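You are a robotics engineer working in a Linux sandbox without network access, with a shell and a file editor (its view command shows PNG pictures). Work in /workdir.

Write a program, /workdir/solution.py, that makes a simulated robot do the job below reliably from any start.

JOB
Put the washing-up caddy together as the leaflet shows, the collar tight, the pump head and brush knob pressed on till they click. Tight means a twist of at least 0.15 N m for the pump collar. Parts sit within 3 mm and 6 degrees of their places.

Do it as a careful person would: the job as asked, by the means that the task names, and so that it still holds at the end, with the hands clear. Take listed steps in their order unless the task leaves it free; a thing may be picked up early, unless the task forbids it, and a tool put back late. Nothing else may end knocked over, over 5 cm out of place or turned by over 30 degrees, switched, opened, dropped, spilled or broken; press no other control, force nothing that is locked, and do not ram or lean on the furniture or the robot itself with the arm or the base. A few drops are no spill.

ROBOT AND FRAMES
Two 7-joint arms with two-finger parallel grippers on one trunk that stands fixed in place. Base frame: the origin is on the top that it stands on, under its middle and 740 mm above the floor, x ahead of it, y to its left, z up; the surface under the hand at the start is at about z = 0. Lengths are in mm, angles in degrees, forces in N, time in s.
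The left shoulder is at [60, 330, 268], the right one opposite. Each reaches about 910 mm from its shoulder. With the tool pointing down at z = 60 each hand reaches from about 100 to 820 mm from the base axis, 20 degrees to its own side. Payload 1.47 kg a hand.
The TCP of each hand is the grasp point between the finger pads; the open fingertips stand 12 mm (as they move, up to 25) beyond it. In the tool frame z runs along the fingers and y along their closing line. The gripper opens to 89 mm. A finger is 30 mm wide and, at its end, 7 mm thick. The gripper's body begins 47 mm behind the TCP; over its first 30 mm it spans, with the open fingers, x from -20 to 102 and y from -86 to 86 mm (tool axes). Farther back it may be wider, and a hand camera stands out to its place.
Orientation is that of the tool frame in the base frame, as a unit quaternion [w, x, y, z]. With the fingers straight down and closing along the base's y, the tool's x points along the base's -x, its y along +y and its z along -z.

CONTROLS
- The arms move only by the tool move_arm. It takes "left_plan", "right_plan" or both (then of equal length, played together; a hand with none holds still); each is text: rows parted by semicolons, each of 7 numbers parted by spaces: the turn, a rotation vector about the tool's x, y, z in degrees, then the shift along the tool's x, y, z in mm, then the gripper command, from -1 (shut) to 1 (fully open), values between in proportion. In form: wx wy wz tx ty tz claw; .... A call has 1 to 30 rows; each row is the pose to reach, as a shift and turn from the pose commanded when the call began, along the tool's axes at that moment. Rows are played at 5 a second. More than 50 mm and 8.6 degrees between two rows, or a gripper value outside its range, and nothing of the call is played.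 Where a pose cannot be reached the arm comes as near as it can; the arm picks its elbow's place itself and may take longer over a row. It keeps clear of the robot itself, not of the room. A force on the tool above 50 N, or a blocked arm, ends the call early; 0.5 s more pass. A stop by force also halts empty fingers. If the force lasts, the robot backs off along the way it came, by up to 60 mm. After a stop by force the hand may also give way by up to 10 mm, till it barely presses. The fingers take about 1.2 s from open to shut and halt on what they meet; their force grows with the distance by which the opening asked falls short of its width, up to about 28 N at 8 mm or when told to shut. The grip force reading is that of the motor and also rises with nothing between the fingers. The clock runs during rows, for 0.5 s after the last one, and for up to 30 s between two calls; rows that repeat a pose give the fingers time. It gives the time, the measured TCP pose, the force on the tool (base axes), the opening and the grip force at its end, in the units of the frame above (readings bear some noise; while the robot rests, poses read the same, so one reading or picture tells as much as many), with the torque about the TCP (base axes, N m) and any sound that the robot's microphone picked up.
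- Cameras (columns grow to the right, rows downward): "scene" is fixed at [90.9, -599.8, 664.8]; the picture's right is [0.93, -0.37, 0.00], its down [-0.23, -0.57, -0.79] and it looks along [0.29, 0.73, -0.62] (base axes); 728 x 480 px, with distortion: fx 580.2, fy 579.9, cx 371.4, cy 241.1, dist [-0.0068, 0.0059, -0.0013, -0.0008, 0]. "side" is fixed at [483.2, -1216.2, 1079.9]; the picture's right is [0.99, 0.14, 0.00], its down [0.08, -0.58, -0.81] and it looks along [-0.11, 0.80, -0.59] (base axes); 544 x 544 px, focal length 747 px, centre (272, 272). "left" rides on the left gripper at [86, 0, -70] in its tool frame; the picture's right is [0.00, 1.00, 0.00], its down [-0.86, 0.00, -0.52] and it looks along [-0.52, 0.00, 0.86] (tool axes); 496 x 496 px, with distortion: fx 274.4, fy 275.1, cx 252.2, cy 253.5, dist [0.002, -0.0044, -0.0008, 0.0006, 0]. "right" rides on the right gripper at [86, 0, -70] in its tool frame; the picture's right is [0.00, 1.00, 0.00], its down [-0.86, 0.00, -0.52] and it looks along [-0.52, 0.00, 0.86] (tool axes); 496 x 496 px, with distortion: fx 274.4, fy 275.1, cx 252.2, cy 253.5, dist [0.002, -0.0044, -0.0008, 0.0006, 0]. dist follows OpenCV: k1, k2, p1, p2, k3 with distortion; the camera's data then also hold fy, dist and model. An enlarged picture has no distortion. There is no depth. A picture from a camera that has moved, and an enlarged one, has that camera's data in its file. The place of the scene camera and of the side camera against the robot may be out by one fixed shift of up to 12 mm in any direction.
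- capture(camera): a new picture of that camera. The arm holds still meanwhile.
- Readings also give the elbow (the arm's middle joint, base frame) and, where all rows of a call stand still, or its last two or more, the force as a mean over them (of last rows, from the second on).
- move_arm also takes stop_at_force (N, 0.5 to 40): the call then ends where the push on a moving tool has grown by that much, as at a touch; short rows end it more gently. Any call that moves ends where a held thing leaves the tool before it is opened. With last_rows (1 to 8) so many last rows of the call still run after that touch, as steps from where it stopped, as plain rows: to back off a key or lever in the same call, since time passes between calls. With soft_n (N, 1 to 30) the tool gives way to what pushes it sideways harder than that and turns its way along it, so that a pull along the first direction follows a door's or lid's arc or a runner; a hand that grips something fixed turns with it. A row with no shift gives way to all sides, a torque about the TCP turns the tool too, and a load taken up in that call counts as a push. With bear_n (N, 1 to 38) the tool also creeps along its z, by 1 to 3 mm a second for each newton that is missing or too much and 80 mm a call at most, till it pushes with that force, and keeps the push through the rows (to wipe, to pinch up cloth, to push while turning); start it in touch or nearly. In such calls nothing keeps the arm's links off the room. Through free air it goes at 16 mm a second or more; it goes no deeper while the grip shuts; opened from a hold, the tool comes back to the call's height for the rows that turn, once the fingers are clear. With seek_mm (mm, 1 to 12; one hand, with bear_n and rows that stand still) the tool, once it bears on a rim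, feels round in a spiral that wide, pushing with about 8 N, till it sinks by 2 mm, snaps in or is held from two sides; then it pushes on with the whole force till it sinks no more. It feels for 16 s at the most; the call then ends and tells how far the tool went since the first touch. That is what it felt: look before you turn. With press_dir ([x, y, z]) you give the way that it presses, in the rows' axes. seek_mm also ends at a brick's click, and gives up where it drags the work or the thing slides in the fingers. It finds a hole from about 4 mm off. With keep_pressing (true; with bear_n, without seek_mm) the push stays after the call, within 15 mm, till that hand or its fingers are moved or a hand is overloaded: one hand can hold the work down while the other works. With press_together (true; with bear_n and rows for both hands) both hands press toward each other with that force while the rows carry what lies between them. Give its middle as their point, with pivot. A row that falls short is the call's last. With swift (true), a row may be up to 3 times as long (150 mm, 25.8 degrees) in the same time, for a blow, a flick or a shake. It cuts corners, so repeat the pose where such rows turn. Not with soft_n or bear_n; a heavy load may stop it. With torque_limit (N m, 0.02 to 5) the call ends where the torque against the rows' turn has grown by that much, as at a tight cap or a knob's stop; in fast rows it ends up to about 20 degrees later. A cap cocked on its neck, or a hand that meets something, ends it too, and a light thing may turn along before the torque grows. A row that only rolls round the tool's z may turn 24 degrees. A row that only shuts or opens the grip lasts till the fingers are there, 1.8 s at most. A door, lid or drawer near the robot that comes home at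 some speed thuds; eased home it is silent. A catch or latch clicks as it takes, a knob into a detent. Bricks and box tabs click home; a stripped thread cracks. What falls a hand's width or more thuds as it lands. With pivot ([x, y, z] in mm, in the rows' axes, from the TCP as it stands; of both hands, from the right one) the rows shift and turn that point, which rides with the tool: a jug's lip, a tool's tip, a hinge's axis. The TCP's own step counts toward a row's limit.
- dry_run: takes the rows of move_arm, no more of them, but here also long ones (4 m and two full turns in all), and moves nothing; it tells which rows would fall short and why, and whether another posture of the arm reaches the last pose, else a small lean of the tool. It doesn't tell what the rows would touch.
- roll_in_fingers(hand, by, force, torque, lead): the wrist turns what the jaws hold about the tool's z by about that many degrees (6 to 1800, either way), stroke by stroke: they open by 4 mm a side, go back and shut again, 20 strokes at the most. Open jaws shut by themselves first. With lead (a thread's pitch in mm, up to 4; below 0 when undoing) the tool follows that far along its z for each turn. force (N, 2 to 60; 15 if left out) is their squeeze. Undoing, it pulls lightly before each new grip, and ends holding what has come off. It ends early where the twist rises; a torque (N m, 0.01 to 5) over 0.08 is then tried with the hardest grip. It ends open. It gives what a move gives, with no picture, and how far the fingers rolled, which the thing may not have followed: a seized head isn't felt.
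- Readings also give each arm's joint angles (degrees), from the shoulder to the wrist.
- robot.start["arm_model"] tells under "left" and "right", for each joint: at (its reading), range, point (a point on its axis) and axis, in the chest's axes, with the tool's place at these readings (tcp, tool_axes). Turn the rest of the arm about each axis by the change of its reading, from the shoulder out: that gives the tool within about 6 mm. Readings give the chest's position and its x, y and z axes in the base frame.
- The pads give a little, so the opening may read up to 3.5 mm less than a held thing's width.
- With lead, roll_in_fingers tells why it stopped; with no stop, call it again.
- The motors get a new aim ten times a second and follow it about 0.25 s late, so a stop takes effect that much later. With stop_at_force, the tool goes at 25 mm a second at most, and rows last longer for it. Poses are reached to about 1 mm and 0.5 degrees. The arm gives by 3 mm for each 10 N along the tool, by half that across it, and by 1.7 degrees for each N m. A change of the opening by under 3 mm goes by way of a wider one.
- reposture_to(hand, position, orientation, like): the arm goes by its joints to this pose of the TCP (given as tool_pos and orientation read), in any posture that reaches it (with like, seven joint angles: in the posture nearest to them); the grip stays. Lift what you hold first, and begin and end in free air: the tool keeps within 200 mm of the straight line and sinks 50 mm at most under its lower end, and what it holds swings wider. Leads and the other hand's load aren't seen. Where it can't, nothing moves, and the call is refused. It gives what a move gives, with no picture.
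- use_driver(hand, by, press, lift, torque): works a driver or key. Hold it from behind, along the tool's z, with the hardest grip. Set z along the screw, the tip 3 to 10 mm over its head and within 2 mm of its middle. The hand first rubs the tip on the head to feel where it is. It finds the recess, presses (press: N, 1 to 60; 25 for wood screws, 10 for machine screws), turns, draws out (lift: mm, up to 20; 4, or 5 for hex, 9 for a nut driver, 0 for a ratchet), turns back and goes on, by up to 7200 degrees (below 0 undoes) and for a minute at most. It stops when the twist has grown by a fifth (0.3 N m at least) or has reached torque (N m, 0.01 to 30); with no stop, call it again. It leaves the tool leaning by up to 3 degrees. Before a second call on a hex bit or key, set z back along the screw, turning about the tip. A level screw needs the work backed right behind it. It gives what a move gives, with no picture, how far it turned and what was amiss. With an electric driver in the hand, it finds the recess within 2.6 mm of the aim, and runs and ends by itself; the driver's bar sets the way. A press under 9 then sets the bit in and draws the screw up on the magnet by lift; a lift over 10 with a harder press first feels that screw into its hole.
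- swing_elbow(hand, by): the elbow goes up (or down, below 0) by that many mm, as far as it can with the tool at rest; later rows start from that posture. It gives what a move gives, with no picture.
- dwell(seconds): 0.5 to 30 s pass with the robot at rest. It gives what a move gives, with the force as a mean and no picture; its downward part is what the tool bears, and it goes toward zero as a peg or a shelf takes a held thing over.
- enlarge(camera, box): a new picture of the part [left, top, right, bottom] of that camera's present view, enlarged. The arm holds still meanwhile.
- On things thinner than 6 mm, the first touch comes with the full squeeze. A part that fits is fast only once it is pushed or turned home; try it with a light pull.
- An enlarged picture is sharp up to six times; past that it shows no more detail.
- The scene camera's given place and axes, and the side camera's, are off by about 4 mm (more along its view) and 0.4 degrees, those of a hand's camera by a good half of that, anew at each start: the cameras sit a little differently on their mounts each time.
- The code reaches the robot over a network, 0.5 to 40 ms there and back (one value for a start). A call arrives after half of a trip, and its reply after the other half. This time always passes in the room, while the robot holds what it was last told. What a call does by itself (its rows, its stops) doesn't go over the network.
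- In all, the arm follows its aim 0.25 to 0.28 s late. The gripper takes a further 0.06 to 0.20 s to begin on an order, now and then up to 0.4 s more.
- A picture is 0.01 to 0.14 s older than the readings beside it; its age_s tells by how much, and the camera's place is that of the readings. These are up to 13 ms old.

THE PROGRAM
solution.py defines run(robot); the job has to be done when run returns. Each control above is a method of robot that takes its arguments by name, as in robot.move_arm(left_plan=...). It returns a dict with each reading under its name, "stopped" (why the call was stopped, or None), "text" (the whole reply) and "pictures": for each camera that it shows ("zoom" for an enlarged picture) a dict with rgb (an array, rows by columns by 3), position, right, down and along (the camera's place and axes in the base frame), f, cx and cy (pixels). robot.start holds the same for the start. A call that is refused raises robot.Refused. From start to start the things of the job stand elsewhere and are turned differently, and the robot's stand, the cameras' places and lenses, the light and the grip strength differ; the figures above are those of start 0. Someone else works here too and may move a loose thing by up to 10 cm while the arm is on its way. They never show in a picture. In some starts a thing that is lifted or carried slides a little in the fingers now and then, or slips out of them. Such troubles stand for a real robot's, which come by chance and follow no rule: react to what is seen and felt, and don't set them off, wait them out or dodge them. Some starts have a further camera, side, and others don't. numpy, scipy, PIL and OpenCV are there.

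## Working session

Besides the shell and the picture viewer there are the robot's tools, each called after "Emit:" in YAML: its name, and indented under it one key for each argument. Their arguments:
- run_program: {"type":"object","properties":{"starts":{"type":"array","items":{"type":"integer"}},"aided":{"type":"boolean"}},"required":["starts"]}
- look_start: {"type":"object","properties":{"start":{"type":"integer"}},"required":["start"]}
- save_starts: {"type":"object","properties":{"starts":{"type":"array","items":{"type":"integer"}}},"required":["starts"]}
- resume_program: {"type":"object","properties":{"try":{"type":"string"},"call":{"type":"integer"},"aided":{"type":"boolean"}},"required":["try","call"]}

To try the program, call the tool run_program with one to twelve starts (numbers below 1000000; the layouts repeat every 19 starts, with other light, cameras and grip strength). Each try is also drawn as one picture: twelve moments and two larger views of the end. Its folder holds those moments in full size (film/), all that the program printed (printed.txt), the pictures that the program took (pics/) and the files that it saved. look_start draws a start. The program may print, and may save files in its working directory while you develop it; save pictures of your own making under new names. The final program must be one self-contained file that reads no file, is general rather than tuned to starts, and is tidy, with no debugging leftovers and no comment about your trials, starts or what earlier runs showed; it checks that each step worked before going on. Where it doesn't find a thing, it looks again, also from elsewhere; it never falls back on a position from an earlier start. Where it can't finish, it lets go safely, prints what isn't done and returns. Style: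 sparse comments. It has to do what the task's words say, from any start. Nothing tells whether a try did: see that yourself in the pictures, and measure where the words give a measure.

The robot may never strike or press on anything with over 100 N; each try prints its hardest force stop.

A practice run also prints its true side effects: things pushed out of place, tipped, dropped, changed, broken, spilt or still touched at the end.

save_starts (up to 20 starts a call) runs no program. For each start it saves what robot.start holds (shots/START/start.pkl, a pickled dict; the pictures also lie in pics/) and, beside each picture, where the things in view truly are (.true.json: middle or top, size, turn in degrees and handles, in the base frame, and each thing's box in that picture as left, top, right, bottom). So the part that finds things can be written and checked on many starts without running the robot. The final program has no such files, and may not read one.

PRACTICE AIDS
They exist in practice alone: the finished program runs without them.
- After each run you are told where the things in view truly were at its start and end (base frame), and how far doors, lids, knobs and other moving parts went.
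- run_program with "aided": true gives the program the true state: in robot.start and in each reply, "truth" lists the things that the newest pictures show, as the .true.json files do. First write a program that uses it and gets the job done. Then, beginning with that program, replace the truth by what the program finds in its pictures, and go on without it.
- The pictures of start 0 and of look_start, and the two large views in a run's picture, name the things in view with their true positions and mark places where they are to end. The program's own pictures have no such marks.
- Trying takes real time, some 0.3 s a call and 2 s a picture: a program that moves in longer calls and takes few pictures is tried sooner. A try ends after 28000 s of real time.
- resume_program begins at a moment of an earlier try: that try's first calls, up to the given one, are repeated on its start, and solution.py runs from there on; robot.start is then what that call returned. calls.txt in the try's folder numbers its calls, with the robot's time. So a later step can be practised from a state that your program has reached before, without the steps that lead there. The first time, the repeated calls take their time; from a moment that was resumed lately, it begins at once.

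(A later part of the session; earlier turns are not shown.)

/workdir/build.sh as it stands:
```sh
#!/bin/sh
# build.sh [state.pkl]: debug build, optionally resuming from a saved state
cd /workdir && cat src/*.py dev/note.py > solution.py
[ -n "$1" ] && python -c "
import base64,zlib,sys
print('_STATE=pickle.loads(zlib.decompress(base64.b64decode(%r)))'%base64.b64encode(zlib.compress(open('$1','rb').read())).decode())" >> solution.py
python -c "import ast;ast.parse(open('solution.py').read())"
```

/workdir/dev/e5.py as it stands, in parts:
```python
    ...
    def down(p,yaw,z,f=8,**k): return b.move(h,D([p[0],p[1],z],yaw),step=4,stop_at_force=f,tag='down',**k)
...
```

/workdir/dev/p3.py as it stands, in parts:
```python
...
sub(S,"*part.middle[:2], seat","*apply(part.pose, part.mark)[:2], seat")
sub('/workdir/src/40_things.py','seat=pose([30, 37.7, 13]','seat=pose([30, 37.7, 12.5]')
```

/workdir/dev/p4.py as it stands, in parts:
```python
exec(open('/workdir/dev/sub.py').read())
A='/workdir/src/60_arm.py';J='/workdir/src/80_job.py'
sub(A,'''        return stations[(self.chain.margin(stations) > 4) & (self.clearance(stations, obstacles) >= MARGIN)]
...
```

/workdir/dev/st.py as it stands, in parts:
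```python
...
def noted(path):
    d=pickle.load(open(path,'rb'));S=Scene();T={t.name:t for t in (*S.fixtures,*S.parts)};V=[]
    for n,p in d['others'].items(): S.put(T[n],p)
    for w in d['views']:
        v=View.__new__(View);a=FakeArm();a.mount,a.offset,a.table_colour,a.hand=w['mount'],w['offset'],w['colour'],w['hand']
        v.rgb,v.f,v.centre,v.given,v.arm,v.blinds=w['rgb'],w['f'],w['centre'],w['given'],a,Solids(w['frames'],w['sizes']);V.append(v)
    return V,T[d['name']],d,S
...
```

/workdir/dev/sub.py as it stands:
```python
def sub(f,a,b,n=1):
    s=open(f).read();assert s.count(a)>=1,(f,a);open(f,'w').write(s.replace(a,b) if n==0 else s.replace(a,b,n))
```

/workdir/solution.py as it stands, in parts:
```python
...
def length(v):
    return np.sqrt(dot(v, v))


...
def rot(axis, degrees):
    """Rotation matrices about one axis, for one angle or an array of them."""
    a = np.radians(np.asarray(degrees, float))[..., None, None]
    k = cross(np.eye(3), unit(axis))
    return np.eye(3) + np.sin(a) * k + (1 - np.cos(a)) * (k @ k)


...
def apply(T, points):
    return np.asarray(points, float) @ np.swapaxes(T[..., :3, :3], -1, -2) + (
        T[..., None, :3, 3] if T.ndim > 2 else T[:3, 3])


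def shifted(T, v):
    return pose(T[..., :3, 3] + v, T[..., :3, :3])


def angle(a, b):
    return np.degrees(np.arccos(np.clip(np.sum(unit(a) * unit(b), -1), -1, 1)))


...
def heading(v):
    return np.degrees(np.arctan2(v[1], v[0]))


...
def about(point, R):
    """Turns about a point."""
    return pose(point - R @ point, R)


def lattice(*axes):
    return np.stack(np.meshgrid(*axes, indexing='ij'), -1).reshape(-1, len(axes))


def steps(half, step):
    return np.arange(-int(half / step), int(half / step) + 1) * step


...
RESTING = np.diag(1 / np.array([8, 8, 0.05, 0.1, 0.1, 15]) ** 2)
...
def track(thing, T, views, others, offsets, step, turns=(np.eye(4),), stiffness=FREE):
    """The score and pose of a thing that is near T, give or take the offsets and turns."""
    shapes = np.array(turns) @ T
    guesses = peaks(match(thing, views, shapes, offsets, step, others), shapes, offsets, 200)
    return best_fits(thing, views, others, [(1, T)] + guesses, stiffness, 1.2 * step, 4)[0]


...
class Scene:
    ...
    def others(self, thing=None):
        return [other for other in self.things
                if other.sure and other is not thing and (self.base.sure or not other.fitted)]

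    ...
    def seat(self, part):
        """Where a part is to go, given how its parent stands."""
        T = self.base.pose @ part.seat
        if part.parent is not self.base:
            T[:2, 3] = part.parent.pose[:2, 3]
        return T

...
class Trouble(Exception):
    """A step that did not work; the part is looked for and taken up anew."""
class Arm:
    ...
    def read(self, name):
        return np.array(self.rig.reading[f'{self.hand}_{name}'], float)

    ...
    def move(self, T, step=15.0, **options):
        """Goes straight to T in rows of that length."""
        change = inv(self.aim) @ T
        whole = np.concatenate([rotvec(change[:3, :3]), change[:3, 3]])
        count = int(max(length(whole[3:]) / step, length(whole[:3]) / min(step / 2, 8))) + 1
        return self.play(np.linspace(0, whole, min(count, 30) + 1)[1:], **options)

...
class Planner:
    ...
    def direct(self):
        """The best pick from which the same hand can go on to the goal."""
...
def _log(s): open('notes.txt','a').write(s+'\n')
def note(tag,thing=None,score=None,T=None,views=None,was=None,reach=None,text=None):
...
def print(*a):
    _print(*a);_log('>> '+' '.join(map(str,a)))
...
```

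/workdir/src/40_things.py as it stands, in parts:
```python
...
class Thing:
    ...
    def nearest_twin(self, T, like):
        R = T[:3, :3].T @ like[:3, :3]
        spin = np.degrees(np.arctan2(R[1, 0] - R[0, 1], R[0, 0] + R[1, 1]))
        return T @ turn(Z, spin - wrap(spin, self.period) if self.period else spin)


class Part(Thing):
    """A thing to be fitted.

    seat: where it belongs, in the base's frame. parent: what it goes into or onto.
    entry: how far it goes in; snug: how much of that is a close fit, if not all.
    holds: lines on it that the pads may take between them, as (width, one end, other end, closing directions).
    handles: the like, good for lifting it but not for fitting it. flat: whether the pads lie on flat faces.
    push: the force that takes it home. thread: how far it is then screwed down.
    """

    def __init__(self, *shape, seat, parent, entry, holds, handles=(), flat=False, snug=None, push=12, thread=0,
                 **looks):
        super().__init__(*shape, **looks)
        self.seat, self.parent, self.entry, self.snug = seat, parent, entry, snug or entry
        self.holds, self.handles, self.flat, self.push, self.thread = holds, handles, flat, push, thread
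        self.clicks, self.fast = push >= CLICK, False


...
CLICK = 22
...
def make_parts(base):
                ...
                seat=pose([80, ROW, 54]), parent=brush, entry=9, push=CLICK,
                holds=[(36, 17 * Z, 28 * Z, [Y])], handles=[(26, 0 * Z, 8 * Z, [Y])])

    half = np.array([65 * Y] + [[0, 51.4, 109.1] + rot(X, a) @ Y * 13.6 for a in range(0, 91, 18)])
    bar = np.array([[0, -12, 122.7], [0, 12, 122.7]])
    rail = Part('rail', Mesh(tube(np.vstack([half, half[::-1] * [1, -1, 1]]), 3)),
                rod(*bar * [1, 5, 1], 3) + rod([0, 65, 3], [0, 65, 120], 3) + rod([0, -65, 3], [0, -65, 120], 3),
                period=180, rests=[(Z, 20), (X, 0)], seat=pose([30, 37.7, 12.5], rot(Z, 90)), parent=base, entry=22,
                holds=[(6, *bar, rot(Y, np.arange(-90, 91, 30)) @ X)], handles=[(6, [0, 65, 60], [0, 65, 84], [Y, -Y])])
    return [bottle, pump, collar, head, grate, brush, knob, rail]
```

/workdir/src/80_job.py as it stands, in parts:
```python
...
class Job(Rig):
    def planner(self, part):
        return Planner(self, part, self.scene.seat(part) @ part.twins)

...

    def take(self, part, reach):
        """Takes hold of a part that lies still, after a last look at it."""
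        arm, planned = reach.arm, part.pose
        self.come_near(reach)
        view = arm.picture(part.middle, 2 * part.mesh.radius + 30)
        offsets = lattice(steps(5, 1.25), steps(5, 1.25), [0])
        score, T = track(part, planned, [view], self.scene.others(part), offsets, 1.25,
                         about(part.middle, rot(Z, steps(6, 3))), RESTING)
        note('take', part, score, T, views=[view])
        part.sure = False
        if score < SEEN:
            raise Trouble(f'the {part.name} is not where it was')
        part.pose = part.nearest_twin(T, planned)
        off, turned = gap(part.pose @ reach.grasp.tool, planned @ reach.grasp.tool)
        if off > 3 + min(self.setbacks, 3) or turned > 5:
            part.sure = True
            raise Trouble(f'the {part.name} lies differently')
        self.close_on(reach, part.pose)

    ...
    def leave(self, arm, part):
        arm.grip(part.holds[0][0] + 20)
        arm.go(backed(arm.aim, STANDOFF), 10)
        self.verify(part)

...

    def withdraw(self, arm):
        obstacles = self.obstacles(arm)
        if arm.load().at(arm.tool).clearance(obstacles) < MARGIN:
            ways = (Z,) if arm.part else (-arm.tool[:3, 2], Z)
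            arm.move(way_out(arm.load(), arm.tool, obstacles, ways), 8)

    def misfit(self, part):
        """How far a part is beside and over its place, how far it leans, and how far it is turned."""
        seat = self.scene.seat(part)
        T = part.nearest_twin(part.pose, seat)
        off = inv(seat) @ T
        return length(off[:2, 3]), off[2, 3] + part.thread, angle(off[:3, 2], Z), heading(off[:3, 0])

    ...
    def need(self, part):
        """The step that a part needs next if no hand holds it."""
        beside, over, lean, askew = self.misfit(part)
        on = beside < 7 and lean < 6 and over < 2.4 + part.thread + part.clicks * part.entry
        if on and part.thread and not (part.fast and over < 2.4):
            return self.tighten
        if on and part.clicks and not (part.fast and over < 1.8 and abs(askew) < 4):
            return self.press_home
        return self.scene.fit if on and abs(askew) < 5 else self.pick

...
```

```bash
cd /workdir && cat runs/047_start114/notes.txt
```

```text
#0 c263 440s pick rail 0.00 [ 447.2 -179.9  214.4] z[   0    0 -100] x86 right w6 tilt0 c16
#1 c272 452s take rail 0.67 [ 448.2 -179.8    4. ] z[  0   0 100] x176
#2 c285 471s parent base 0.74 d[ 0.4 -0.1  0. ] r[ 0. -0. -0.]
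#3 c285 471s in hand rail 0.66 d[1.4 0.6 0.4] r[ 0.4 -0.3  0.1]
#4 c287 475s lowered rail 0.28 d[0.3 0.  0.3] r[0.1 0.1 0.2] 
0 v0 gripped           sc 0.66 foot [ 0.2 -0.2  0.2] mid [ 0.  -0.1  0.2] top [-0.2 -0.1  0.2] lean -0.2 F[ 1.1 -0.2  0. ] hand [ -0.1  -0.6 140.3]
   opened              sc 0.68 foot [ 0.3 -0.3  0.2] mid [ 0.2 -0.2  0.2] top [-0.  -0.1  0.2] lean -0.2 F[-0.4 -0.6 -0.3] hand [  0.   -0.7 140.2]
   withdrawn           sc 0.64 foot [ 0.2 -0.2  0.3] mid [-0.  -0.1  0.3] top [-0.3  0.   0.3] lean -0.2 F[-0.2 -1.2  0.6] hand [ -1.    0.1 210. ]
1 v1 gripped           sc 0.67 foot [ 0.  -0.1  0.2] mid [ 0.1 -0.   0.2] top [0.2 0.  0.2] lean 0.1 F[-0.8  0.2  0.8] hand [  0.2  -0.8 140.5]
   opened              sc 0.69 foot [-0.  -0.2  0.3] mid [ 0.7 -0.1  0.3] top [1.4 0.  0.3] lean 0.7 F[-0.2  0.2 -0.1] hand [  0.2  -0.8 140.5]
   withdrawn           sc 0.65 foot [-0.1 -0.2  0.3] mid [ 0.8 -0.1  0.3] top [ 1.6 -0.   0.3] lean 0.7 F[0.1 0.3 0.1] hand [  0.4   0.2 211.5]
2 v2 gripped           sc 0.65 foot [-0.1  0.   1.6] mid [0.1 0.1 1.6] top [0.3 0.2 1.6] lean 0.2 F[-0.9 -0.2 -1.2] hand [  0.5  -0.9 140.7]
   opened              sc 0.68 foot [0.3 0.1 0.5] mid [-0.2  0.2  0.5] top [-0.6  0.3  0.5] lean -0.4 F[ 1.2 -0.5  0.6] hand [  0.5  -0.7 141.9]
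   withdrawn           sc 0.64 foot [ 0.5 -0.3  0.2] mid [ 0.4 -0.2  0.2] top [ 0.3 -0.1  0.2] lean -0.1 F[-0.6  0.1  0.1] hand [ -1.3  -1.  211.3]
3 v3 gripped           sc 0.65 foot [ 0.8 -0.4  0.4] mid [ 0.6 -0.5  0.4] top [ 0.4 -0.7  0.4] lean -0.2 F[ 0.8 -0.1  1.4] hand [  0.1  -0.6 139.7]
   opened              sc 0.67 foot [ 0.6 -0.2  0.4] mid [-2.1 -0.1  0.3] top [-4.6 -0.1  0.3] lean -2.4 F[-0.2 -0.2  0. ] hand [  0.2  -1.5 139.9]
   withdrawn           sc 0.66 foot [ 0.6 -0.3  0.4] mid [-2.  -0.2  0.3] top [-4.5 -0.1  0.2] lean -2.4 F[-0.2 -0.5 -0.4] hand [  0.2  -1.1 209.7]
4 v0 gripped           sc 0.66 foot [ 0.6 -0.1  0.2] mid [-0.1  0.   0.2] top [-0.7  0.1  0.2] lean -0.6 F[ 0.1 -0.6  0.7] hand [ -0.7  -0.7 140.4]
   opened              sc 0.68 foot [ 0.6 -0.2  0.3] mid [-2.  -0.2  0.3] top [-4.5 -0.1  0.2] lean -2.4 F[ 0.5 -0.4 -0.3] hand [ -0.7  -1.  140.4]
   withdrawn           sc 0.66 foot [ 0.5 -0.2  0.4] mid [-2.1 -0.2  0.3] top [-4.5 -0.1  0.3] lean -2.3 F[-0.4  0.1  0.2] hand [ -0.7  -1.5 210.1]
5 v1 gripped           sc 0.65 foot [ 0.5 -0.2  0.2] mid [ 0.3 -0.1  0.2] top [ 0.1 -0.   0.2] lean -0.2 F[ 0.7 -0.1 -0.2] hand [  0.1  -0.8 139.6]
   opened              sc 0.68 foot [ 0.1 -0.1  0.3] mid [-0.1 -0.   0.3] top [-0.3  0.1  0.3] lean -0.2 F[-0.3  1.  -0.2] hand [  0.1  -0.6 140.4]
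   withdrawn           sc 0.64 foot [ 0.2 -0.3  0.2] mid [ 0.1 -0.2  0.2] top [-0.1 -0.1  0.2] lean -0.1 F[0.1 0.2 0.3] hand [  0.   -1.3 209.3]
6 v2 gripped           sc 0.66 foot [0.3 0.4 0.9] mid [0.1 0.5 0.9] top [-0.1  0.6  0.9] lean -0.2 F[ 0.1  0.5 -0.5] hand [ -0.4  -0.7 140.9]
   opened              sc 0.68 foot [0.4 0.4 0.2] mid [0.3 0.5 0.2] top [0.1 0.6 0.2] lean -0.1 F[-0.2 -0.4  0. ] hand [ -0.5  -0.8 141. ]
   withdrawn           sc 0.63 foot [0.4 0.4 0.2] mid [0.3 0.5 0.2] top [0.1 0.6 0.2] lean -0.1 F[-0.4  0.1  0. ] hand [ -0.5  -2.2 211.2]
7 v3 gripped           sc 0.66 foot [ 0.2 -0.1  0.5] mid [-0.2 -0.2  0.5] top [-0.5 -0.3  0.5] lean -0.3 F[ 0.7 -0.4 -0.4] hand [ -0.4  -0.4 139.9]
   opened              sc 0.69 foot [ 0.1 -0.3  0.2] mid [ 1.3 -0.2  0.2] top [ 2.5 -0.1  0.2] lean 1.1 F[-0.3  0.9  0.8] hand [  0.7  -0.4 139.8]
   withdrawn           sc 0.67 foot [-0.1 -0.1  0.3] mid [ 1.1 -0.   0.3] top [2.2 0.1 0.3] lean 1.1 F[-0.5  0.6  0.2] hand [ -1.4  -1.5 210.5]
8 v0 gripped           sc 0.66 foot [ 0.2 -0.   0.2] mid [0.  0.  0.2] top [-0.1  0.1  0.2] lean -0.1 F[ 0.3  0.1 -0.1] hand [  0.   -0.8 140.1]
   opened              sc 0.69 foot [ 0.5 -0.2  0.3] mid [-1.8 -0.1  0.3] top [-3.9  0.   0.3] lean -2.1 F[0.3 0.1 0.2] hand [  0.4  -0.8 140. ]
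   withdrawn           sc 0.67 foot [ 0.4 -0.2  0.4] mid [-1.8 -0.1  0.3] top [-3.9  0.   0.3] lean -2.0 F[0.  0.2 0.9] hand [ -0.4  -1.4 209.9]
9 v1 gripped           sc 0.67 foot [ 0.5 -0.1  1.2] mid [-0.2  0.   1.2] top [-0.8  0.1  1.2] lean -0.6 F[ 0.4 -0.3  0.4] hand [ -0.7  -0.7 140.6]
   opened              sc 0.68 foot [ 0.6 -0.1  0.4] mid [-2.1 -0.   0.3] top [-4.6  0.   0.3] lean -2.4 F[-0.5  0.1 -0.1] hand [  0.2  -0.8 140.5]
   withdrawn           sc 0.66 foot [ 0.6 -0.2  0.3] mid [-2.  -0.1  0.3] top [-4.5 -0.1  0.2] lean -2.4 F[0.5 0.2 1.1] hand [  0.2  -1.2 210.2]
10 v2 gripped          sc 0.65 foot [0.1 0.1 2.8] mid [0.2 0.1 2.8] top [0.2 0.1 2.8] lean 0.0 F[ 0.7 -0.4 -1. ] hand [  0.7  -0.7 141.5]
   opened              sc 0.70 foot [0.1 0.2 0.2] mid [1.3 0.4 0.2] top [2.5 0.5 0.1] lean 1.1 F[0.3 0.1 0.4] hand [  0.4  -0.8 141.5]
   withdrawn           sc 0.67 foot [-0.   0.3  0.3] mid [1.1 0.5 0.3] top [2.3 0.6 0.3] lean 1.1 F[-0.1 -0.6  0. ] hand [ -0.5  -1.2 212.2]
11 v3 gripped          sc 0.67 foot [ 0.1 -0.   0.5] mid [-0.  -0.2  0.5] top [-0.1 -0.3  0.5] lean -0.1 F[0.7 0.1 0.4] hand [  0.1  -0.9 139.8]
   opened              sc 0.70 foot [ 0.5 -0.2  0.4] mid [-1.6 -0.1  0.3] top [-3.6 -0.   0.3] lean -1.9 F[0.2 0.3 0.3] hand [ -0.2  -1.8 139.6]
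   withdrawn           sc 0.67 foot [ 0.7 -0.5  0.3] mid [-1.3 -0.3  0.2] top [-3.2 -0.2  0.2] lean -1.8 F[ 0.5  0.3 -0.4] hand [ -0.5  -1.3 209.7]
>> Stopping: Lost('done')
>> Not done: rail
```

```bash
cd /workdir && rm -rf dev/src_b && cp -r src dev/src_b && cat > /tmp/e.py <<'E'
exec(open('dev/sub.py').read())
sub('src/40_things.py','''    push: the force that takes it home. thread: how far it is then screwed down.
''','''    push: the force that takes it home. thread: how far it is then screwed down.
    wobbly: whether it can tip against the side of its seat.
''')
sub('src/40_things.py','''                 **looks):''','''                 wobbly=False, **looks):''')
sub('src/40_things.py','''        self.clicks, self.fast = push >= CLICK, False''','''        self.clicks, self.fast, self.wobbly = push >= CLICK, False, wobbly''')
sub('src/40_things.py','''                holds=[(6, *bar, rot(Y, np.arange(-90, 91, 30)) @ X)], handles=[(6, [0, 65, 60], [0, 65, 84], [Y, -Y])])''','''                wobbly=True, holds=[(6, *bar, rot(Y, np.arange(-90, 91, 30)) @ X)],
                handles=[(6, [0, 65, 60], [0, 65, 84], [Y, -Y])])''')
sub('src/80_job.py','''    def withdraw(self, arm):''','''    def straighten(self, part):
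        """Stands a part upright that has tipped against the side of its seat."""
        reach = self.planner(part).direct()
        if not reach:
            raise Trouble(f'neither hand reaches the {part.name}')
        note('straighten', part, self.misfit(part)[0], reach.before, reach=reach)
        self.take(part, reach)
        part.pose = part.nearest_twin(self.scene.seat(part), part.pose)
        reach.arm.move(shifted(part.pose @ reach.grasp.tool, 0.7 * Z), 1, stop_at_force=4)
        self.setbacks += 1
        self.leave(reach.arm, part)

    def withdraw(self, arm):''')
sub('src/80_job.py','''        return length(off[:2, 3]), off[2, 3] + part.thread, angle(off[:3, 2], Z), heading(off[:3, 0])''','''        beside = length(apply(off, part.mesh.middle * Z)[:2])
        return beside, off[2, 3] + part.thread, angle(off[:3, 2], Z), heading(off[:3, 0])''')
sub('src/80_job.py','''        return self.scene.fit if on''','''        if on and part.wobbly and beside > 2 + 0.2 * self.setbacks:
            return self.straighten
        return self.scene.fit if on''')
E
python /tmp/e.py && cat > dev/lean2.py <<'E'

_need=Job.need;_K=[0];_str=Job.straighten
def _n(self,part):
    step=_need(self,part)
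    if part.wobbly and step in (self.scene.fit,self.straighten):
        _log(f'   misfit {np.array(self.misfit(part))} -> {step.__name__}')
        if _K[0]<8: return self.straighten
    return step
def _s2(self,part):
    _K[0]+=1;self.setbacks=_K[0]%4;_str(self,part)
Job.need,Job.straighten=_n,_s2
E
./build.sh runs/044_start114/s263.pkl && cat dev/lean2.py >> solution.py
```

```text
(no output)
```

Emit:
resume_program:
  try: "044_start114"
  call: 263

```text
start 114: the program ran to its end; ended at 747 s after 142 calls; force stops 0; side effects: none; picture: runs/048_start114/film.png
truly, at the start (base frame, mm): caddy base middle [212.0, 70.0, 18.0], turned 131.0 degrees; square soap bottle middle [464.0, 155.0, 48.0], turned 136.0 degrees; soap pump middle [410.0, 280.0, 74.0], turned -90.0 degrees; sponge grate middle [308.0, -220.0, 40.0], turned -84.0 degrees; brush head middle [386.0, -136.0, 44.0], turned -94.0 degrees; cloth rail middle [448.0, -180.0, 67.0], turned -4.0 degrees; pump collar middle [401.0, 416.0, 16.0], turned 165.0 degrees; pump head middle [285.0, 442.0, 12.0], turned -94.0 degrees; brush knob middle [390.0, -234.0, 43.0], turned 160.0 degrees; pump packing middle [355.0, 320.0, 24.0], turned -90.0 degrees; rail packing middle [369.0, -175.0, 12.0], turned -94.0 degrees; leaflet middle [615.0, 80.0, 133.0], turned -90.0 degrees; red baby t-shirt middle [423.0, 567.0, 20.0], its own corners (two of the hem, then the upper outer ends) [[379.0, 588.0, 1.0], [411.0, 584.0, 2.0], [361.0, 597.0, 3.0], [453.0, 513.0, 1.0]], the middle of its top edge [430.0, 636.0, 2.0], 28% lying open; yellow baby t-shirt middle [423.0, -379.0, 23.0], its own corners (two of the hem, then the upper outer ends) [[479.0, -428.0, 35.0], [327.0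, -430.0, 2.0], [409.0, -284.0, 1.0], [498.0, -411.0, 27.0]], the middle of its top edge [490.0, -425.0, 2.0], 25% lying open
truly, at the end (base frame, mm): caddy base middle [212.0, 70.0, 18.0], turned 131.0 degrees; square soap bottle middle [272.0, 16.0, 59.0], turned 131.0 degrees; soap pump middle [272.0, 16.0, 77.0], turned -138.0 degrees; sponge grate middle [220.0, 76.0, 37.0], turned -49.0 degrees; brush head middle [167.0, 136.0, 43.0], turned -67.0 degrees; cloth rail middle [165.0, 69.0, 76.0], turned 41.0 degrees; pump collar middle [272.0, 16.0, 103.0], turned -156.0 degrees; pump head middle [266.0, 24.0, 137.0], turned 130.0 degrees; brush knob middle [167.0, 136.0, 73.0], turned 157.0 degrees; red baby t-shirt middle [423.0, 567.0, 20.0], its own corners (two of the hem, then the upper outer ends) [[379.0, 588.0, 1.0], [411.0, 584.0, 2.0], [361.0, 597.0, 3.0], [453.0, 513.0, 1.0]], the middle of its top edge [430.0, 636.0, 2.0], 28% lying open; yellow baby t-shirt middle [423.0, -379.0, 23.0], its own corners (two of the hem, then the upper outer ends) [[479.0, -428.0, 35.0], [327.0, -430.0, 2.0], [409.0, -284.0, 1.0], [498.0, -411.0, 27.0]], the middle of its top edge [490.0, -425.0, 2.0], 25% lying open; pump packing middle [355.0, 320.0, 24.0], turned -90.0 degrees
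Trying again: the rail lies differently
Trying again: the rail lies differently
The caddy is put together.
```

```bash
cd /workdir; cat runs/048_start114/notes.txt
```

```text
#0 c263 1s pick rail 0.00 [ 447.2 -179.9  214.4] z[   0    0 -100] x86 right w6 tilt0 c16
#1 c272 12s take rail 0.67 [ 448.2 -180.     4. ] z[  0   0 100] x176
#2 c285 30s parent base 0.74 d[0.2 0.1 0. ] r[ 0. -0. -0.]
#3 c285 30s in hand rail 0.66 d[0.4 1.5 0.1] r[ 0.4 -0.2  0.1]
#4 c287 35s lowered rail 0.52 d[ 0.1 -0.   0.5] r[ 0.   0.2 -0. ] 
#5 c291 41s verify rail 0.63 d[-0.5  0.1  0.2] r[ 0.   0.1 -0.1]
   misfit [ 0.4  0.2  0.1 -0.1] -> fit
   misfit [ 0.4  0.2  0.1 -0.1] -> fit
#6 c291 41s straighten rail 0.43 [163.3  68.1 223.1] z[   0    0 -100] x131 right w6 tilt0 c9
#7 c296 46s take rail 0.69 [157.8  65.5  12.8] z[  0   0 100] x-139
>> Trying again: the rail lies differently
   misfit [6.2 0.2 0.1 0. ] -> _s2
#8 c296 46s straighten rail 6.17 [158.3  65.2 223.1] z[   0    0 -100] x131 right w6 tilt0 c27
#9 c298 47s take rail 0.71 [163.2  68.3  12.8] z[  0   0 100] x-139
>> Trying again: the rail lies differently
   misfit [ 0.1  0.2  0.1 -0.1] -> fit
#10 c298 47s straighten rail 0.11 [163.7  68.  223.1] z[   0    0 -100] x131 right w6 tilt0 c17
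#11 c300 49s take rail 0.68 [158.1  65.7  12.8] z[  0   0 100] x-139
#12 c315 67s verify rail 0.67 d[ 0.8 -0.2 -0.2] r[ 0.2 -0.1  0.2]
   misfit [ 0.8 -0.2  0.2  0.2] -> fit
#13 c315 67s straighten rail 0.83 [163.9  67.4 222.7] z[   0    0 -100] x-49 left w6 tilt0 c14
#14 c318 70s take rail 0.63 [163.3  68.6  12.4] z[  0   0 100] x-139
#15 c329 83s verify rail 0.75 d[ 0.6 -0.2  0.2] r[ 1.3 -1.3  0.1]
   misfit [1.7 0.2 1.8 0.1] -> fit
#16 c329 83s straighten rail 1.73 [159.3  63.5 223. ] z[   2    2 -100] x-49 left w6 tilt0 c19
#17 c332 86s take rail 0.63 [163.8  68.   12.7] z[ -2  -2 100] x-139
#18 c343 99s verify rail 0.73 d[ 0.3 -0.  -0. ] r[ 1.5 -1.8  0.2]
   misfit [ 2.4 -0.   2.4  0.2] -> _s2
#19 c343 99s straighten rail 2.42 [157.1  62.5 222.7] z[   3    3 -100] x-49 left w6 tilt0 c32
#20 c346 102s take rail 0.63 [163.3  68.9  12.5] z[ -3  -3 100] x-139
#21 c357 120s verify rail 0.74 d[0.3 0.3 0. ] r[0.1 0.  0.2]
   misfit [0.4 0.  0.1 0.2] -> fit
#22 c357 120s straighten rail 0.35 [163.7  68.2 222.9] z[   0    0 -100] x-49 right w6 tilt0 c29
#23 c365 129s take rail 0.70 [163.2  68.8  12.5] z[  0   0 100] x-139
#24 c381 149s verify rail 0.73 d[ 0.8 -0.2  0.3] r[ 0.2 -0.2 -0. ]
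   misfit [ 0.8  0.3  0.3 -0. ] -> fit
#25 c381 149s straighten rail 0.77 [163.6  67.1 223.2] z[   0    0 -100] x-49 left w6 tilt0 c13
#26 c384 153s take rail 0.63 [164.2  68.3  12.8] z[  0   0 100] x-139
#27 c395 168s verify rail 0.73 d[-0.2 -0.3  0.1] r[-0.9  1.1  0.2]
   misfit [1.2 0.1 1.4 0.2] -> fit
#28 c399 175s verify pump head 0.67 d[0.3 0.4 0.5] r[ 1.2  0.4 -0.7]
#29 c403 181s verify knob 0.73 d[ 0.2 -0.4  0.6] r[1.3 1.  0. ]
>> The caddy is put together.
```

```bash
cd /workdir && python dev/st.py 048_start114 7 9 11 23; sed -n 28,55p runs/048_start114/trace.txt
```

```text
c291 enlarge camera=left box=[133  78 376 320]
c292 reposture_to hand=left like=[ -6. -17.   1. 128.  15.  87.  27.] | l [377.0, 297.6, 262.7] w88.9 F[0.1, 1.2, -0.5]
c293 reposture_to hand=left like=[-33. -31.  -0. 121.  -0.  91.  87.] | l [319.4, 500.2, 380.1] w88.9 F[-1.4, -0.2, 0.5]
c294 move_arm  | r [164.5, 68.5, 222.7] w20.0 F[-0.3, -0.9, -0.6]
c295 reposture_to hand=right like=[ 61. -11.  13. 129.   3.  61. -58.] | r [163.1, 67.9, 223.5] w20.0 F[1.2, 0.1, 1.0]
c296 enlarge camera=right box=[124  78 380 334]
c297 reposture_to hand=right like=[ 61. -12.  14. 130.   4.  61. -58.] | r [158.7, 65.8, 223.6] w20.0 F[-0.2, 0.5, 0.8]
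c298 enlarge camera=right box=[123  78 379 334]
c299 reposture_to hand=right like=[ 62. -11.  13. 129.   3.  61. -58.] | r [163.7, 67.9, 223.0] w20.0 F[-0.8, 0.1, -0.3]
c300 enlarge camera=right box=[124  78 380 334]
c301 move_arm  | r [158.1, 65.0, 184.9] w20.0 F[-1.0, -0.4, -0.2]
c302 move_arm stop_at_force=5 | r [158.3, 65.8, 152.6] w20.0 F[0.9, 0.2, 0.9]
c303 move_arm  | r [159.1, 66.3, 153.1] w5.9 F[0.9, -0.2, 0.0]
c304 move_arm stop_at_force=4 | r [162.8, 68.1, 154.1] w5.9 F[-1.2, -0.4, -0.4]
c305 move_arm  | r [162.8, 68.2, 154.0] w26.4 F[0.0, -0.2, -1.2]
c306 move_arm  | r [162.2, 68.4, 223.9] w26.4 F[0.4, 0.4, -0.3]
c307 reposture_to hand=right like=[ 28. -18.  10. 126.   2.  71. -10.] | r [358.3, -83.5, 279.4] w26.4 F[-1.5, 0.4, -0.4]
c308 reposture_to hand=right like=[ -2. -25.   5. 123.   1.  81.  39.] | r [412.3, -309.1, 332.5] w26.4 F[0.6, -0.7, -0.2]
c309 reposture_to hand=right like=[-33. -31.  -0. 121.  -0.  91.  87.] | r [319.6, -499.9, 380.4] w26.4 F[-0.2, -0.5, 0.9]
c310 reposture_to hand=left like=[  2. -35.   1. 138.  13.  80.  77.] | l [345.8, 263.7, 289.6] w88.9 F[-0.9, 1.0, -0.4]
c311 reposture_to hand=left like=[ 37. -38.   1. 155.  27.  70.  67.] | l [202.7, 101.0, 207.0] w88.9 F[0.7, 0.4, -0.4]
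c312 enlarge camera=left box=[113  59 393 339]
c313 reposture_to hand=left like=[ 51. -38.   1. 154.  14.  69.  -3.] | l [184.4, 92.9, 207.2] w88.9 F[1.0, 0.2, -0.9]
c314 reposture_to hand=left like=[ 67. -39.  -0. 152.  -0.  66. -73.] | l [170.0, 73.7, 216.7] w88.9 F[-0.3, -0.2, 0.1]
c315 enlarge camera=left box=[114  60 393 339]
c316 move_arm  | l [169.9, 73.8, 216.5] w20.5 F[-0.6, 0.0, 0.3]
c317 reposture_to hand=left like=[ 63. -38.   5. 151.   3.  67.  17.] | l [164.1, 67.4, 222.8] w20.5 F[0.3, 0.9, 0.8]
c318 enlarge camera=left box=[125  79 380 334]
```

View /workdir/v/n.png

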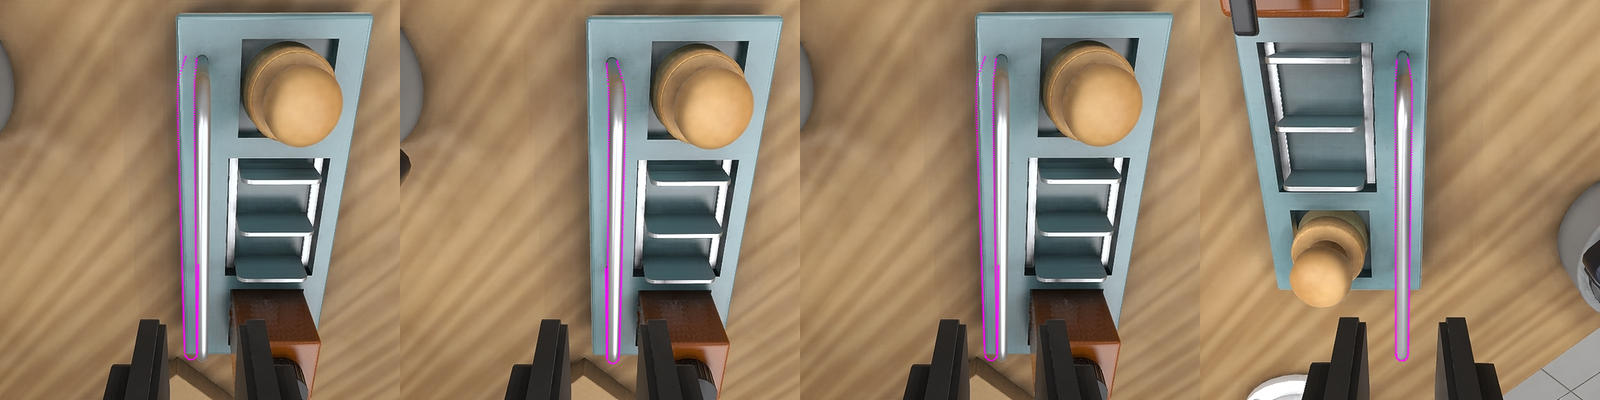

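```bash
cd /workdir && cat > /tmp/e.py <<'E'
exec(open('dev/sub.py').read())
sub('src/80_job.py','''    def take(self, part, reach):
        """Takes hold of a part that lies still, after a last look at it."""''','''    def take(self, part, reach, leeway=5):
        """Takes hold of a part that lies still, after a last look at it within that distance."""''')
sub('src/80_job.py','''lattice(steps(5, 1.25), steps(5, 1.25), [0])''','''lattice(steps(leeway, 1.25), steps(leeway, 1.25), [0])''')
sub('src/80_job.py','''        self.take(part, reach)
        part.pose = part.nearest_twin(self.scene.seat''','''        self.take(part, reach, leeway=1.25)
        part.pose = part.nearest_twin(self.scene.seat''')
E
python /tmp/e.py; cat > dev/t66.py <<'E'
exec(open('/workdir/dev/st.py').read())
for k in (7,9,11,14,17,20,23,26):
    V,th,d,S=noted(f'runs/048_start114/n{k}.pkl')
    T0=d['T'].copy()
    if k in(7,9,11): T0[:2,3]=163.3,68.2
    out=[]
    for e in (-1.2,0,1.2):
        P=shifted(T0,e*np.array([.755,.656,0]))
        s,T=track(th,P,V,S.others(th),lattice(steps(1.25,1.25),steps(1.25,1.25),[0]),1.25,about(apply(P,th.mesh.middle),rot(Z,steps(6,3))),RESTING)
        out.append(f'{s:.2f} {(T-T0)[:2,3]} {heading(T[:3,0])-heading(T0[:3,0]):.1f}')
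    print(k,out)
E
python dev/t66.py; ./build.sh runs/044_start114/s263.pkl && cat dev/lean2.py >> solution.py
```

```text
7 ['0.64 [-0.3 -1. ] -0.9', '0.69 [-0.1 -0.1] -0.2', '0.47 [2.1 0.1] 1.6']
9 ['0.71 [-0.1  0.1] -0.0', '0.71 [-0.1  0.1] 0.0', '0.71 [-0.1  0.1] 0.0']
11 ['0.63 [-0.4 -0.7] -1.1', '0.67 [-0.3  0.3] -0.4', '0.49 [ 0.1 -0.1] -2.2']
14 ['0.63 [ 0.  -0.1] 0.0', '0.63 [ 0. -0.] 0.0', '0.63 [ 0. -0.] -0.0']
17 ['0.63 [ 0.1 -0.1] 0.0', '0.63 [ 0.1 -0.1] 0.0', '0.63 [ 0.1 -0.1] 0.0']
20 ['0.63 [ 0.  -0.1] 0.0', '0.63 [ 0.  -0.1] 0.0', '0.63 [ 0.  -0.1] 0.0']
23 ['0.69 [ 0.1 -0.1] -0.0', '0.69 [ 0.1 -0.1] -0.0', '0.69 [ 0.1 -0.1] -0.0']
26 ['0.63 [ 0.1 -0.1] 0.0', '0.63 [ 0.1 -0.1] 0.0', '0.63 [ 0.1 -0.1] 0.0']
```

Emit:
resume_program:
  try: "044_start114"
  call: 263

```text
start 114: the program ran to its end; ended at 775 s after 157 calls; force stops 0; side effects: none; picture: runs/049_start114/film.png
truly, at the start (base frame, mm): caddy base middle [212.0, 70.0, 18.0], turned 131.0 degrees; square soap bottle middle [464.0, 155.0, 48.0], turned 136.0 degrees; soap pump middle [410.0, 280.0, 74.0], turned -90.0 degrees; sponge grate middle [308.0, -220.0, 40.0], turned -84.0 degrees; brush head middle [386.0, -136.0, 44.0], turned -94.0 degrees; cloth rail middle [448.0, -180.0, 67.0], turned -4.0 degrees; pump collar middle [401.0, 416.0, 16.0], turned 165.0 degrees; pump head middle [285.0, 442.0, 12.0], turned -94.0 degrees; brush knob middle [390.0, -234.0, 43.0], turned 160.0 degrees; pump packing middle [355.0, 320.0, 24.0], turned -90.0 degrees; rail packing middle [369.0, -175.0, 12.0], turned -94.0 degrees; leaflet middle [615.0, 80.0, 133.0], turned -90.0 degrees; red baby t-shirt middle [423.0, 567.0, 20.0], its own corners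 (two of the hem, then the upper outer ends) [[379.0, 588.0, 1.0], [411.0, 584.0, 2.0], [361.0, 597.0, 3.0], [453.0, 513.0, 1.0]], the middle of its top edge [430.0, 636.0, 2.0], 28% lying open; yellow baby t-shirt middle [423.0, -379.0, 23.0], its own corners (two of the hem, then the upper outer ends) [[479.0, -428.0, 35.0], [327.0, -430.0, 2.0], [409.0, -284.0, 1.0], [498.0, -411.0, 27.0]], the middle of its top edge [490.0, -425.0, 2.0], 25% lying open
truly, at the end (base frame, mm): caddy base middle [212.0, 70.0, 18.0], turned 131.0 degrees; square soap bottle middle [272.0, 16.0, 59.0], turned 131.0 degrees; soap pump middle [272.0, 16.0, 77.0], turned -138.0 degrees; sponge grate middle [220.0, 76.0, 37.0], turned -49.0 degrees; brush head middle [167.0, 136.0, 43.0], turned -67.0 degrees; cloth rail middle [163.0, 67.0, 76.0], turned 41.0 degrees; pump collar middle [272.0, 16.0, 103.0], turned -156.0 degrees; pump head middle [266.0, 24.0, 137.0], turned 130.0 degrees; brush knob middle [167.0, 136.0, 73.0], turned 157.0 degrees; red baby t-shirt middle [423.0, 567.0, 20.0], its own corners (two of the hem, then the upper outer ends) [[379.0, 588.0, 1.0], [411.0, 584.0, 2.0], [361.0, 597.0, 3.0], [453.0, 513.0, 1.0]], the middle of its top edge [430.0, 636.0, 2.0], 28% lying open; yellow baby t-shirt middle [423.0, -379.0, 23.0], its own corners (two of the hem, then the upper outer ends) [[479.0, -428.0, 35.0], [327.0, -430.0, 2.0], [409.0, -284.0, 1.0], [498.0, -411.0, 27.0]], the middle of its top edge [490.0, -425.0, 2.0], 25% lying open; pump packing middle [355.0, 320.0, 24.0], turned -90.0 degrees
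The caddy is put together.
```

```bash
cd /workdir; cat runs/049_start114/notes.txt; ./build.sh runs/044_start115/s261.pkl && cat dev/lean2.py >> solution.py
```

```text
#0 c263 1s pick rail 0.00 [ 447.2 -179.9  214.4] z[   0    0 -100] x86 right w6 tilt0 c16
#1 c272 11s take rail 0.67 [ 448.  -179.9    4. ] z[  0   0 100] x176
#2 c285 28s parent base 0.76 d[0.3 0.1 0. ] r[ 0. -0. -0.]
#3 c285 28s in hand rail 0.66 d[0.4 0.9 0.4] r[ 0.2 -0.1  0.2]
#4 c287 33s lowered rail 0.60 d[ 0.8 -0.3  0.6] r[ 0.2 -0.2  0.1] 
#5 c291 39s verify rail 0.67 d[-0.5 -0.6  0.4] r[-1.5  1.9 -0. ]
   misfit [ 1.9  0.4  2.4 -0. ] -> fit
   misfit [ 1.9  0.4  2.4 -0. ] -> fit
#6 c291 39s straighten rail 1.86 [170.   73.1 223.1] z[  -3   -3 -100] x131 right w6 tilt0 c10
#7 c296 46s take rail 0.67 [163.2  67.3  12.9] z[  3   3 100] x-139
#8 c312 71s verify rail 0.72 d[0.3 0.2 0.2] r[ 0.4 -0.4  0.1]
   misfit [0.3 0.2 0.6 0.1] -> fit
#9 c312 71s straighten rail 0.29 [162.4  66.9 223.1] z[   1    1 -100] x-49 left w6 tilt0 c23
#10 c315 77s take rail 0.63 [163.9  68.6  12.7] z[ -1  -1 100] x-139
#11 c326 97s verify rail 0.70 d[-0.1  0.2 -0.1] r[-1.   1.4  0.7]
   misfit [ 1.9 -0.1  1.7  0.7] -> fit
#12 c326 97s straighten rail 1.94 [168.4  72.3 222.7] z[  -2   -2 -100] x-48 left w6 tilt0 c29
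#13 c329 101s take rail 0.63 [163.2  68.9  12.4] z[  2   2 100] x-139
#14 c340 122s verify rail 0.66 d[-0.2 -0.5  0.4] r[-1.5  1.7  0.3]
   misfit [2.1 0.4 2.3 0.3] -> fit
#15 c340 122s straighten rail 2.08 [169.7  73.1 223.1] z[  -3   -3 -100] x-49 left w6 tilt0 c14
#16 c343 127s take rail 0.64 [162.8  68.   12.9] z[  3   2 100] x-139
#17 c354 148s verify rail 0.73 d[ 0.4 -0.4  0.1] r[0.  0.1 0.4]
   misfit [0.7 0.1 0.1 0.4] -> fit
#18 c354 148s straighten rail 0.69 [164.1  67.6 223. ] z[   0    0 -100] x-48 left w6 tilt0 c19
#19 c357 154s take rail 0.63 [163.5  67.9  12.7] z[  0   0 100] x-139
#20 c368 171s verify rail 0.71 d[ 0.6 -0.1 -0.3] r[ 1.3 -1.5  0.2]
   misfit [ 1.8 -0.3  2.   0.2] -> fit
#21 c368 171s straighten rail 1.84 [158.7  63.3 222.5] z[   3    2 -100] x-49 left w6 tilt0 c27
#22 c371 176s take rail 0.63 [163.6  68.7  12.3] z[ -3  -2 100] x-139
#23 c382 200s verify rail 0.74 d[ 0.9 -0.4  0.1] r[ 1.  -1.1  0.4]
   misfit [1.6 0.1 1.5 0.4] -> fit
#24 c382 200s straighten rail 1.57 [160.3  64.1 222.9] z[   2    2 -100] x-49 left w6 tilt0 c24
#25 c385 205s take rail 0.63 [163.9  68.   12.6] z[ -2  -2 100] x-139
#26 c396 225s verify rail 0.72 d[ 0.1 -0.3  0.1] r[-1.   1.3  0.2]
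   misfit [1.7 0.1 1.6 0.2] -> fit
#27 c396 225s straighten rail 1.71 [168.3  71.4 222.9] z[  -2   -2 -100] x-49 left w6 tilt0 c13
#28 c399 230s take rail 0.64 [163.3  67.7  12.6] z[  2   2 100] x-139
#29 c410 251s verify rail 0.75 d[ 0.5 -0.2 -0. ] r[ 1.  -0.8  0.2]
   misfit [ 1.3 -0.   1.3  0.2] -> fit
#30 c414 259s verify pump head 0.69 d[0.3 0.4 0.3] r[ 1.1  0.6 -0.7]
#31 c418 267s verify knob 0.73 d[ 0.5 -0.3  0.2] r[ 1.2  0.4 -0. ]
>> The caddy is put together.
```

Emit:
resume_program:
  try: "044_start115"
  call: 261

```text
start 115: the program ran to its end; ended at 837 s after 184 calls; force stops 0; side effects: none; picture: runs/050_start115/film.png
truly, at the start (base frame, mm): caddy base middle [217.0, -26.0, 18.0], turned -170.0 degrees; square soap bottle middle [338.0, 326.0, 62.0], turned -179.0 degrees; soap pump middle [360.0, 230.0, 74.0], turned -90.0 degrees; sponge grate middle [236.0, -219.0, 40.0], turned -86.0 degrees; brush head middle [313.0, -174.0, 44.0], turned -86.0 degrees; cloth rail middle [381.0, -209.0, 67.0], turned 4.0 degrees; pump collar middle [253.0, 193.0, 23.0], turned 91.0 degrees; pump head middle [307.0, 268.0, 26.0], turned 172.0 degrees; brush knob middle [319.0, -253.0, 43.0], turned -86.0 degrees; leaflet middle [548.0, 72.0, 133.0], turned -94.0 degrees; rail packing middle [301.0, -214.0, 12.0], turned -86.0 degrees; pump packing middle [305.0, 270.0, 24.0], turned -90.0 degrees; yellow baby t-shirt middle [373.0, -429.0, 23.0], its own corners (two of the hem, then the upper outer ends) [[429.0, -478.0, 35.0], [277.0, -480.0, 2.0], [359.0, -334.0, 1.0], [448.0, -461.0, 27.0]], the middle of its top edge [440.0, -475.0, 2.0], 25% lying open
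truly, at the end (base frame, mm): caddy base middle [217.0, -26.0, 18.0], turned -170.0 degrees; square soap bottle middle [294.0, -3.0, 59.0], turned 100.0 degrees; soap pump middle [293.0, -2.0, 77.0], turned -102.0 degrees; sponge grate middle [214.0, -17.0, 37.0], turned -170.0 degrees; brush head middle [137.0, -33.0, 43.0], turned -89.0 degrees; cloth rail middle [194.0, -69.0, 76.0], turned -80.0 degrees; pump collar middle [294.0, -3.0, 103.0], turned -2.0 degrees; pump head middle [284.0, -4.0, 137.0], turned -171.0 degrees; brush knob middle [137.0, -33.0, 73.0], turned -88.0 degrees; red baby t-shirt middle [373.0, 517.0, 20.0], its own corners (two of the hem, then the upper outer ends) [[329.0, 538.0, 1.0], [361.0, 534.0, 2.0], [311.0, 547.0, 3.0], [403.0, 463.0, 1.0]], the middle of its top edge [380.0, 586.0, 2.0], 28% lying open; yellow baby t-shirt middle [373.0, -429.0, 23.0], its own corners (two of the hem, then the upper outer ends) [[429.0, -478.0, 35.0], [277.0, -480.0, 2.0], [359.0, -334.0, 1.0], [448.0, -461.0, 27.0]], the middle of its top edge [440.0, -475.0, 2.0], 25% lying open; pump packing middle [305.0, 270.0, 24.0], turned -90.0 degrees
The caddy is put together.
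```

```bash
cd /workdir; cat runs/050_start115/notes.txt
```

```text
#0 c261 518s pick rail 0.00 [ 379.6 -209.7  214.4] z[   0    0 -100] x94 right w6 tilt0 c17
#1 c269 527s take rail 0.64 [ 380.2 -208.1    4. ] z[  0   0 100] x4
#2 c285 547s parent base 0.76 d[ 0.1 -0.2 -0. ] r[-0. -0. -0.]
#3 c285 548s in hand rail 0.67 d[-0.2 -0.8 -0.6] r[-0.4 -0.3 -0.1]
#4 c287 552s lowered rail -0.12 d[-0.   0.4 -0.1] r[-0.2 -0.1 -0.1] 
#5 c291 559s verify rail 0.66 d[-0.3 -0.   0.1] r[-0.  -0.1 -0. ]
   misfit [ 0.3  0.1  0.1 -0. ] -> fit
   misfit [ 0.3  0.1  0.1 -0. ] -> fit
#6 c291 559s straighten rail 0.32 [194.  -68.6 222.9] z[   0    0 -100] x10 right w6 tilt0 c10
#7 c298 566s take rail 0.55 [194.1 -68.9  12.6] z[  0   0 100] x-80
#8 c309 580s verify rail 0.70 d[-0.5  0.8 -0.6] r[2.2 0.4 0.2]
   misfit [ 1.6 -0.6  2.2  0.2] -> fit
#9 c309 580s straighten rail 1.64 [195.6 -76.  222.1] z[  -1    4 -100] x11 left w6 tilt0 c34
#10 c316 588s take rail 0.60 [193.  -67.7  11.9] z[  1  -4 100] x-80
#11 c331 608s verify rail 0.71 d[-0.3  0.6 -0.5] r[2.2 0.6 0.1]
   misfit [ 1.9 -0.5  2.3  0.1] -> fit
#12 c331 609s straighten rail 1.86 [196.4 -76.1 219.2] z[  -1    4 -100] x10 left w6 tilt0 c31
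#13 c338 616s take rail 0.59 [193.4 -68.1  12. ] z[  1  -4 100] x-80
#14 c354 637s verify rail 0.73 d[-0.4  0.1 -0.4] r[-1.5 -0.3 -0.2]
   misfit [ 1.8 -0.4  1.5 -0.3] -> fit
#15 c354 637s straighten rail 1.85 [193.1 -63.1 222.4] z[   0   -3 -100] x10 right w6 tilt0 c18
#16 c357 640s take rail 0.53 [193.5 -68.5  12.1] z[  0   3 100] x-80
#17 c368 656s verify rail 0.73 d[-0.6 -0.  -0.6] r[ 0.3  0.  -0.3]
   misfit [ 0.6 -0.6  0.3 -0.3] -> fit
#18 c368 656s straighten rail 0.62 [194.1 -69.7 222.2] z[   0    0 -100] x-170 right w6 tilt0 c23
#19 c373 662s take rail 0.60 [193.  -68.5  11.9] z[  0   0 100] x-80
#20 c384 676s verify rail 0.73 d[ 0.4  0.  -0.4] r[-1.  -0.2 -0.3]
   misfit [ 1.1 -0.4  1.  -0.3] -> fit
#21 c384 676s straighten rail 1.13 [194.2 -65.  222.4] z[   0   -2 -100] x10 left w6 tilt0 c31
#22 c390 683s take rail 0.60 [194.2 -68.5  12.1] z[  0   2 100] x-80
#23 c405 700s verify rail 0.73 d[-0.1 -0.1 -0.5] r[-0.1  0.  -0.4]
   misfit [ 0.1 -0.5  0.1 -0.4] -> fit
#24 c405 700s straighten rail 0.12 [194.5 -68.3 222.4] z[   0    0 -100] x10 right w6 tilt0 c27
#25 c408 704s take rail 0.55 [193.6 -69.   12. ] z[  0   0 100] x-80
#26 c419 718s verify rail 0.72 d[-0.1  0.3 -0.7] r[ 1.6  0.4 -0.2]
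   misfit [ 1.6 -0.7  1.7 -0.2] -> fit
#27 c419 718s straighten rail 1.58 [195.9 -74.5 222.1] z[  -1    3 -100] x10 right w6 tilt0 c15
#28 c422 721s take rail 0.54 [193.8 -68.   11.8] z[  1  -3 100] x-80
#29 c433 736s verify rail 0.70 d[-0.2  0.  -0.6] r[ 0.1  0.1 -0.1]
   misfit [ 0.1 -0.6  0.1 -0.1] -> fit
#30 c438 744s verify pump head 0.63 d[-0.   0.1 -0.1] r[-0.7  1.4 -1.2]
#31 c442 749s verify knob 0.73 d[-0.4 -0.1 -0.3] r[-0.6  0.   0. ]
>> The caddy is put together.
```

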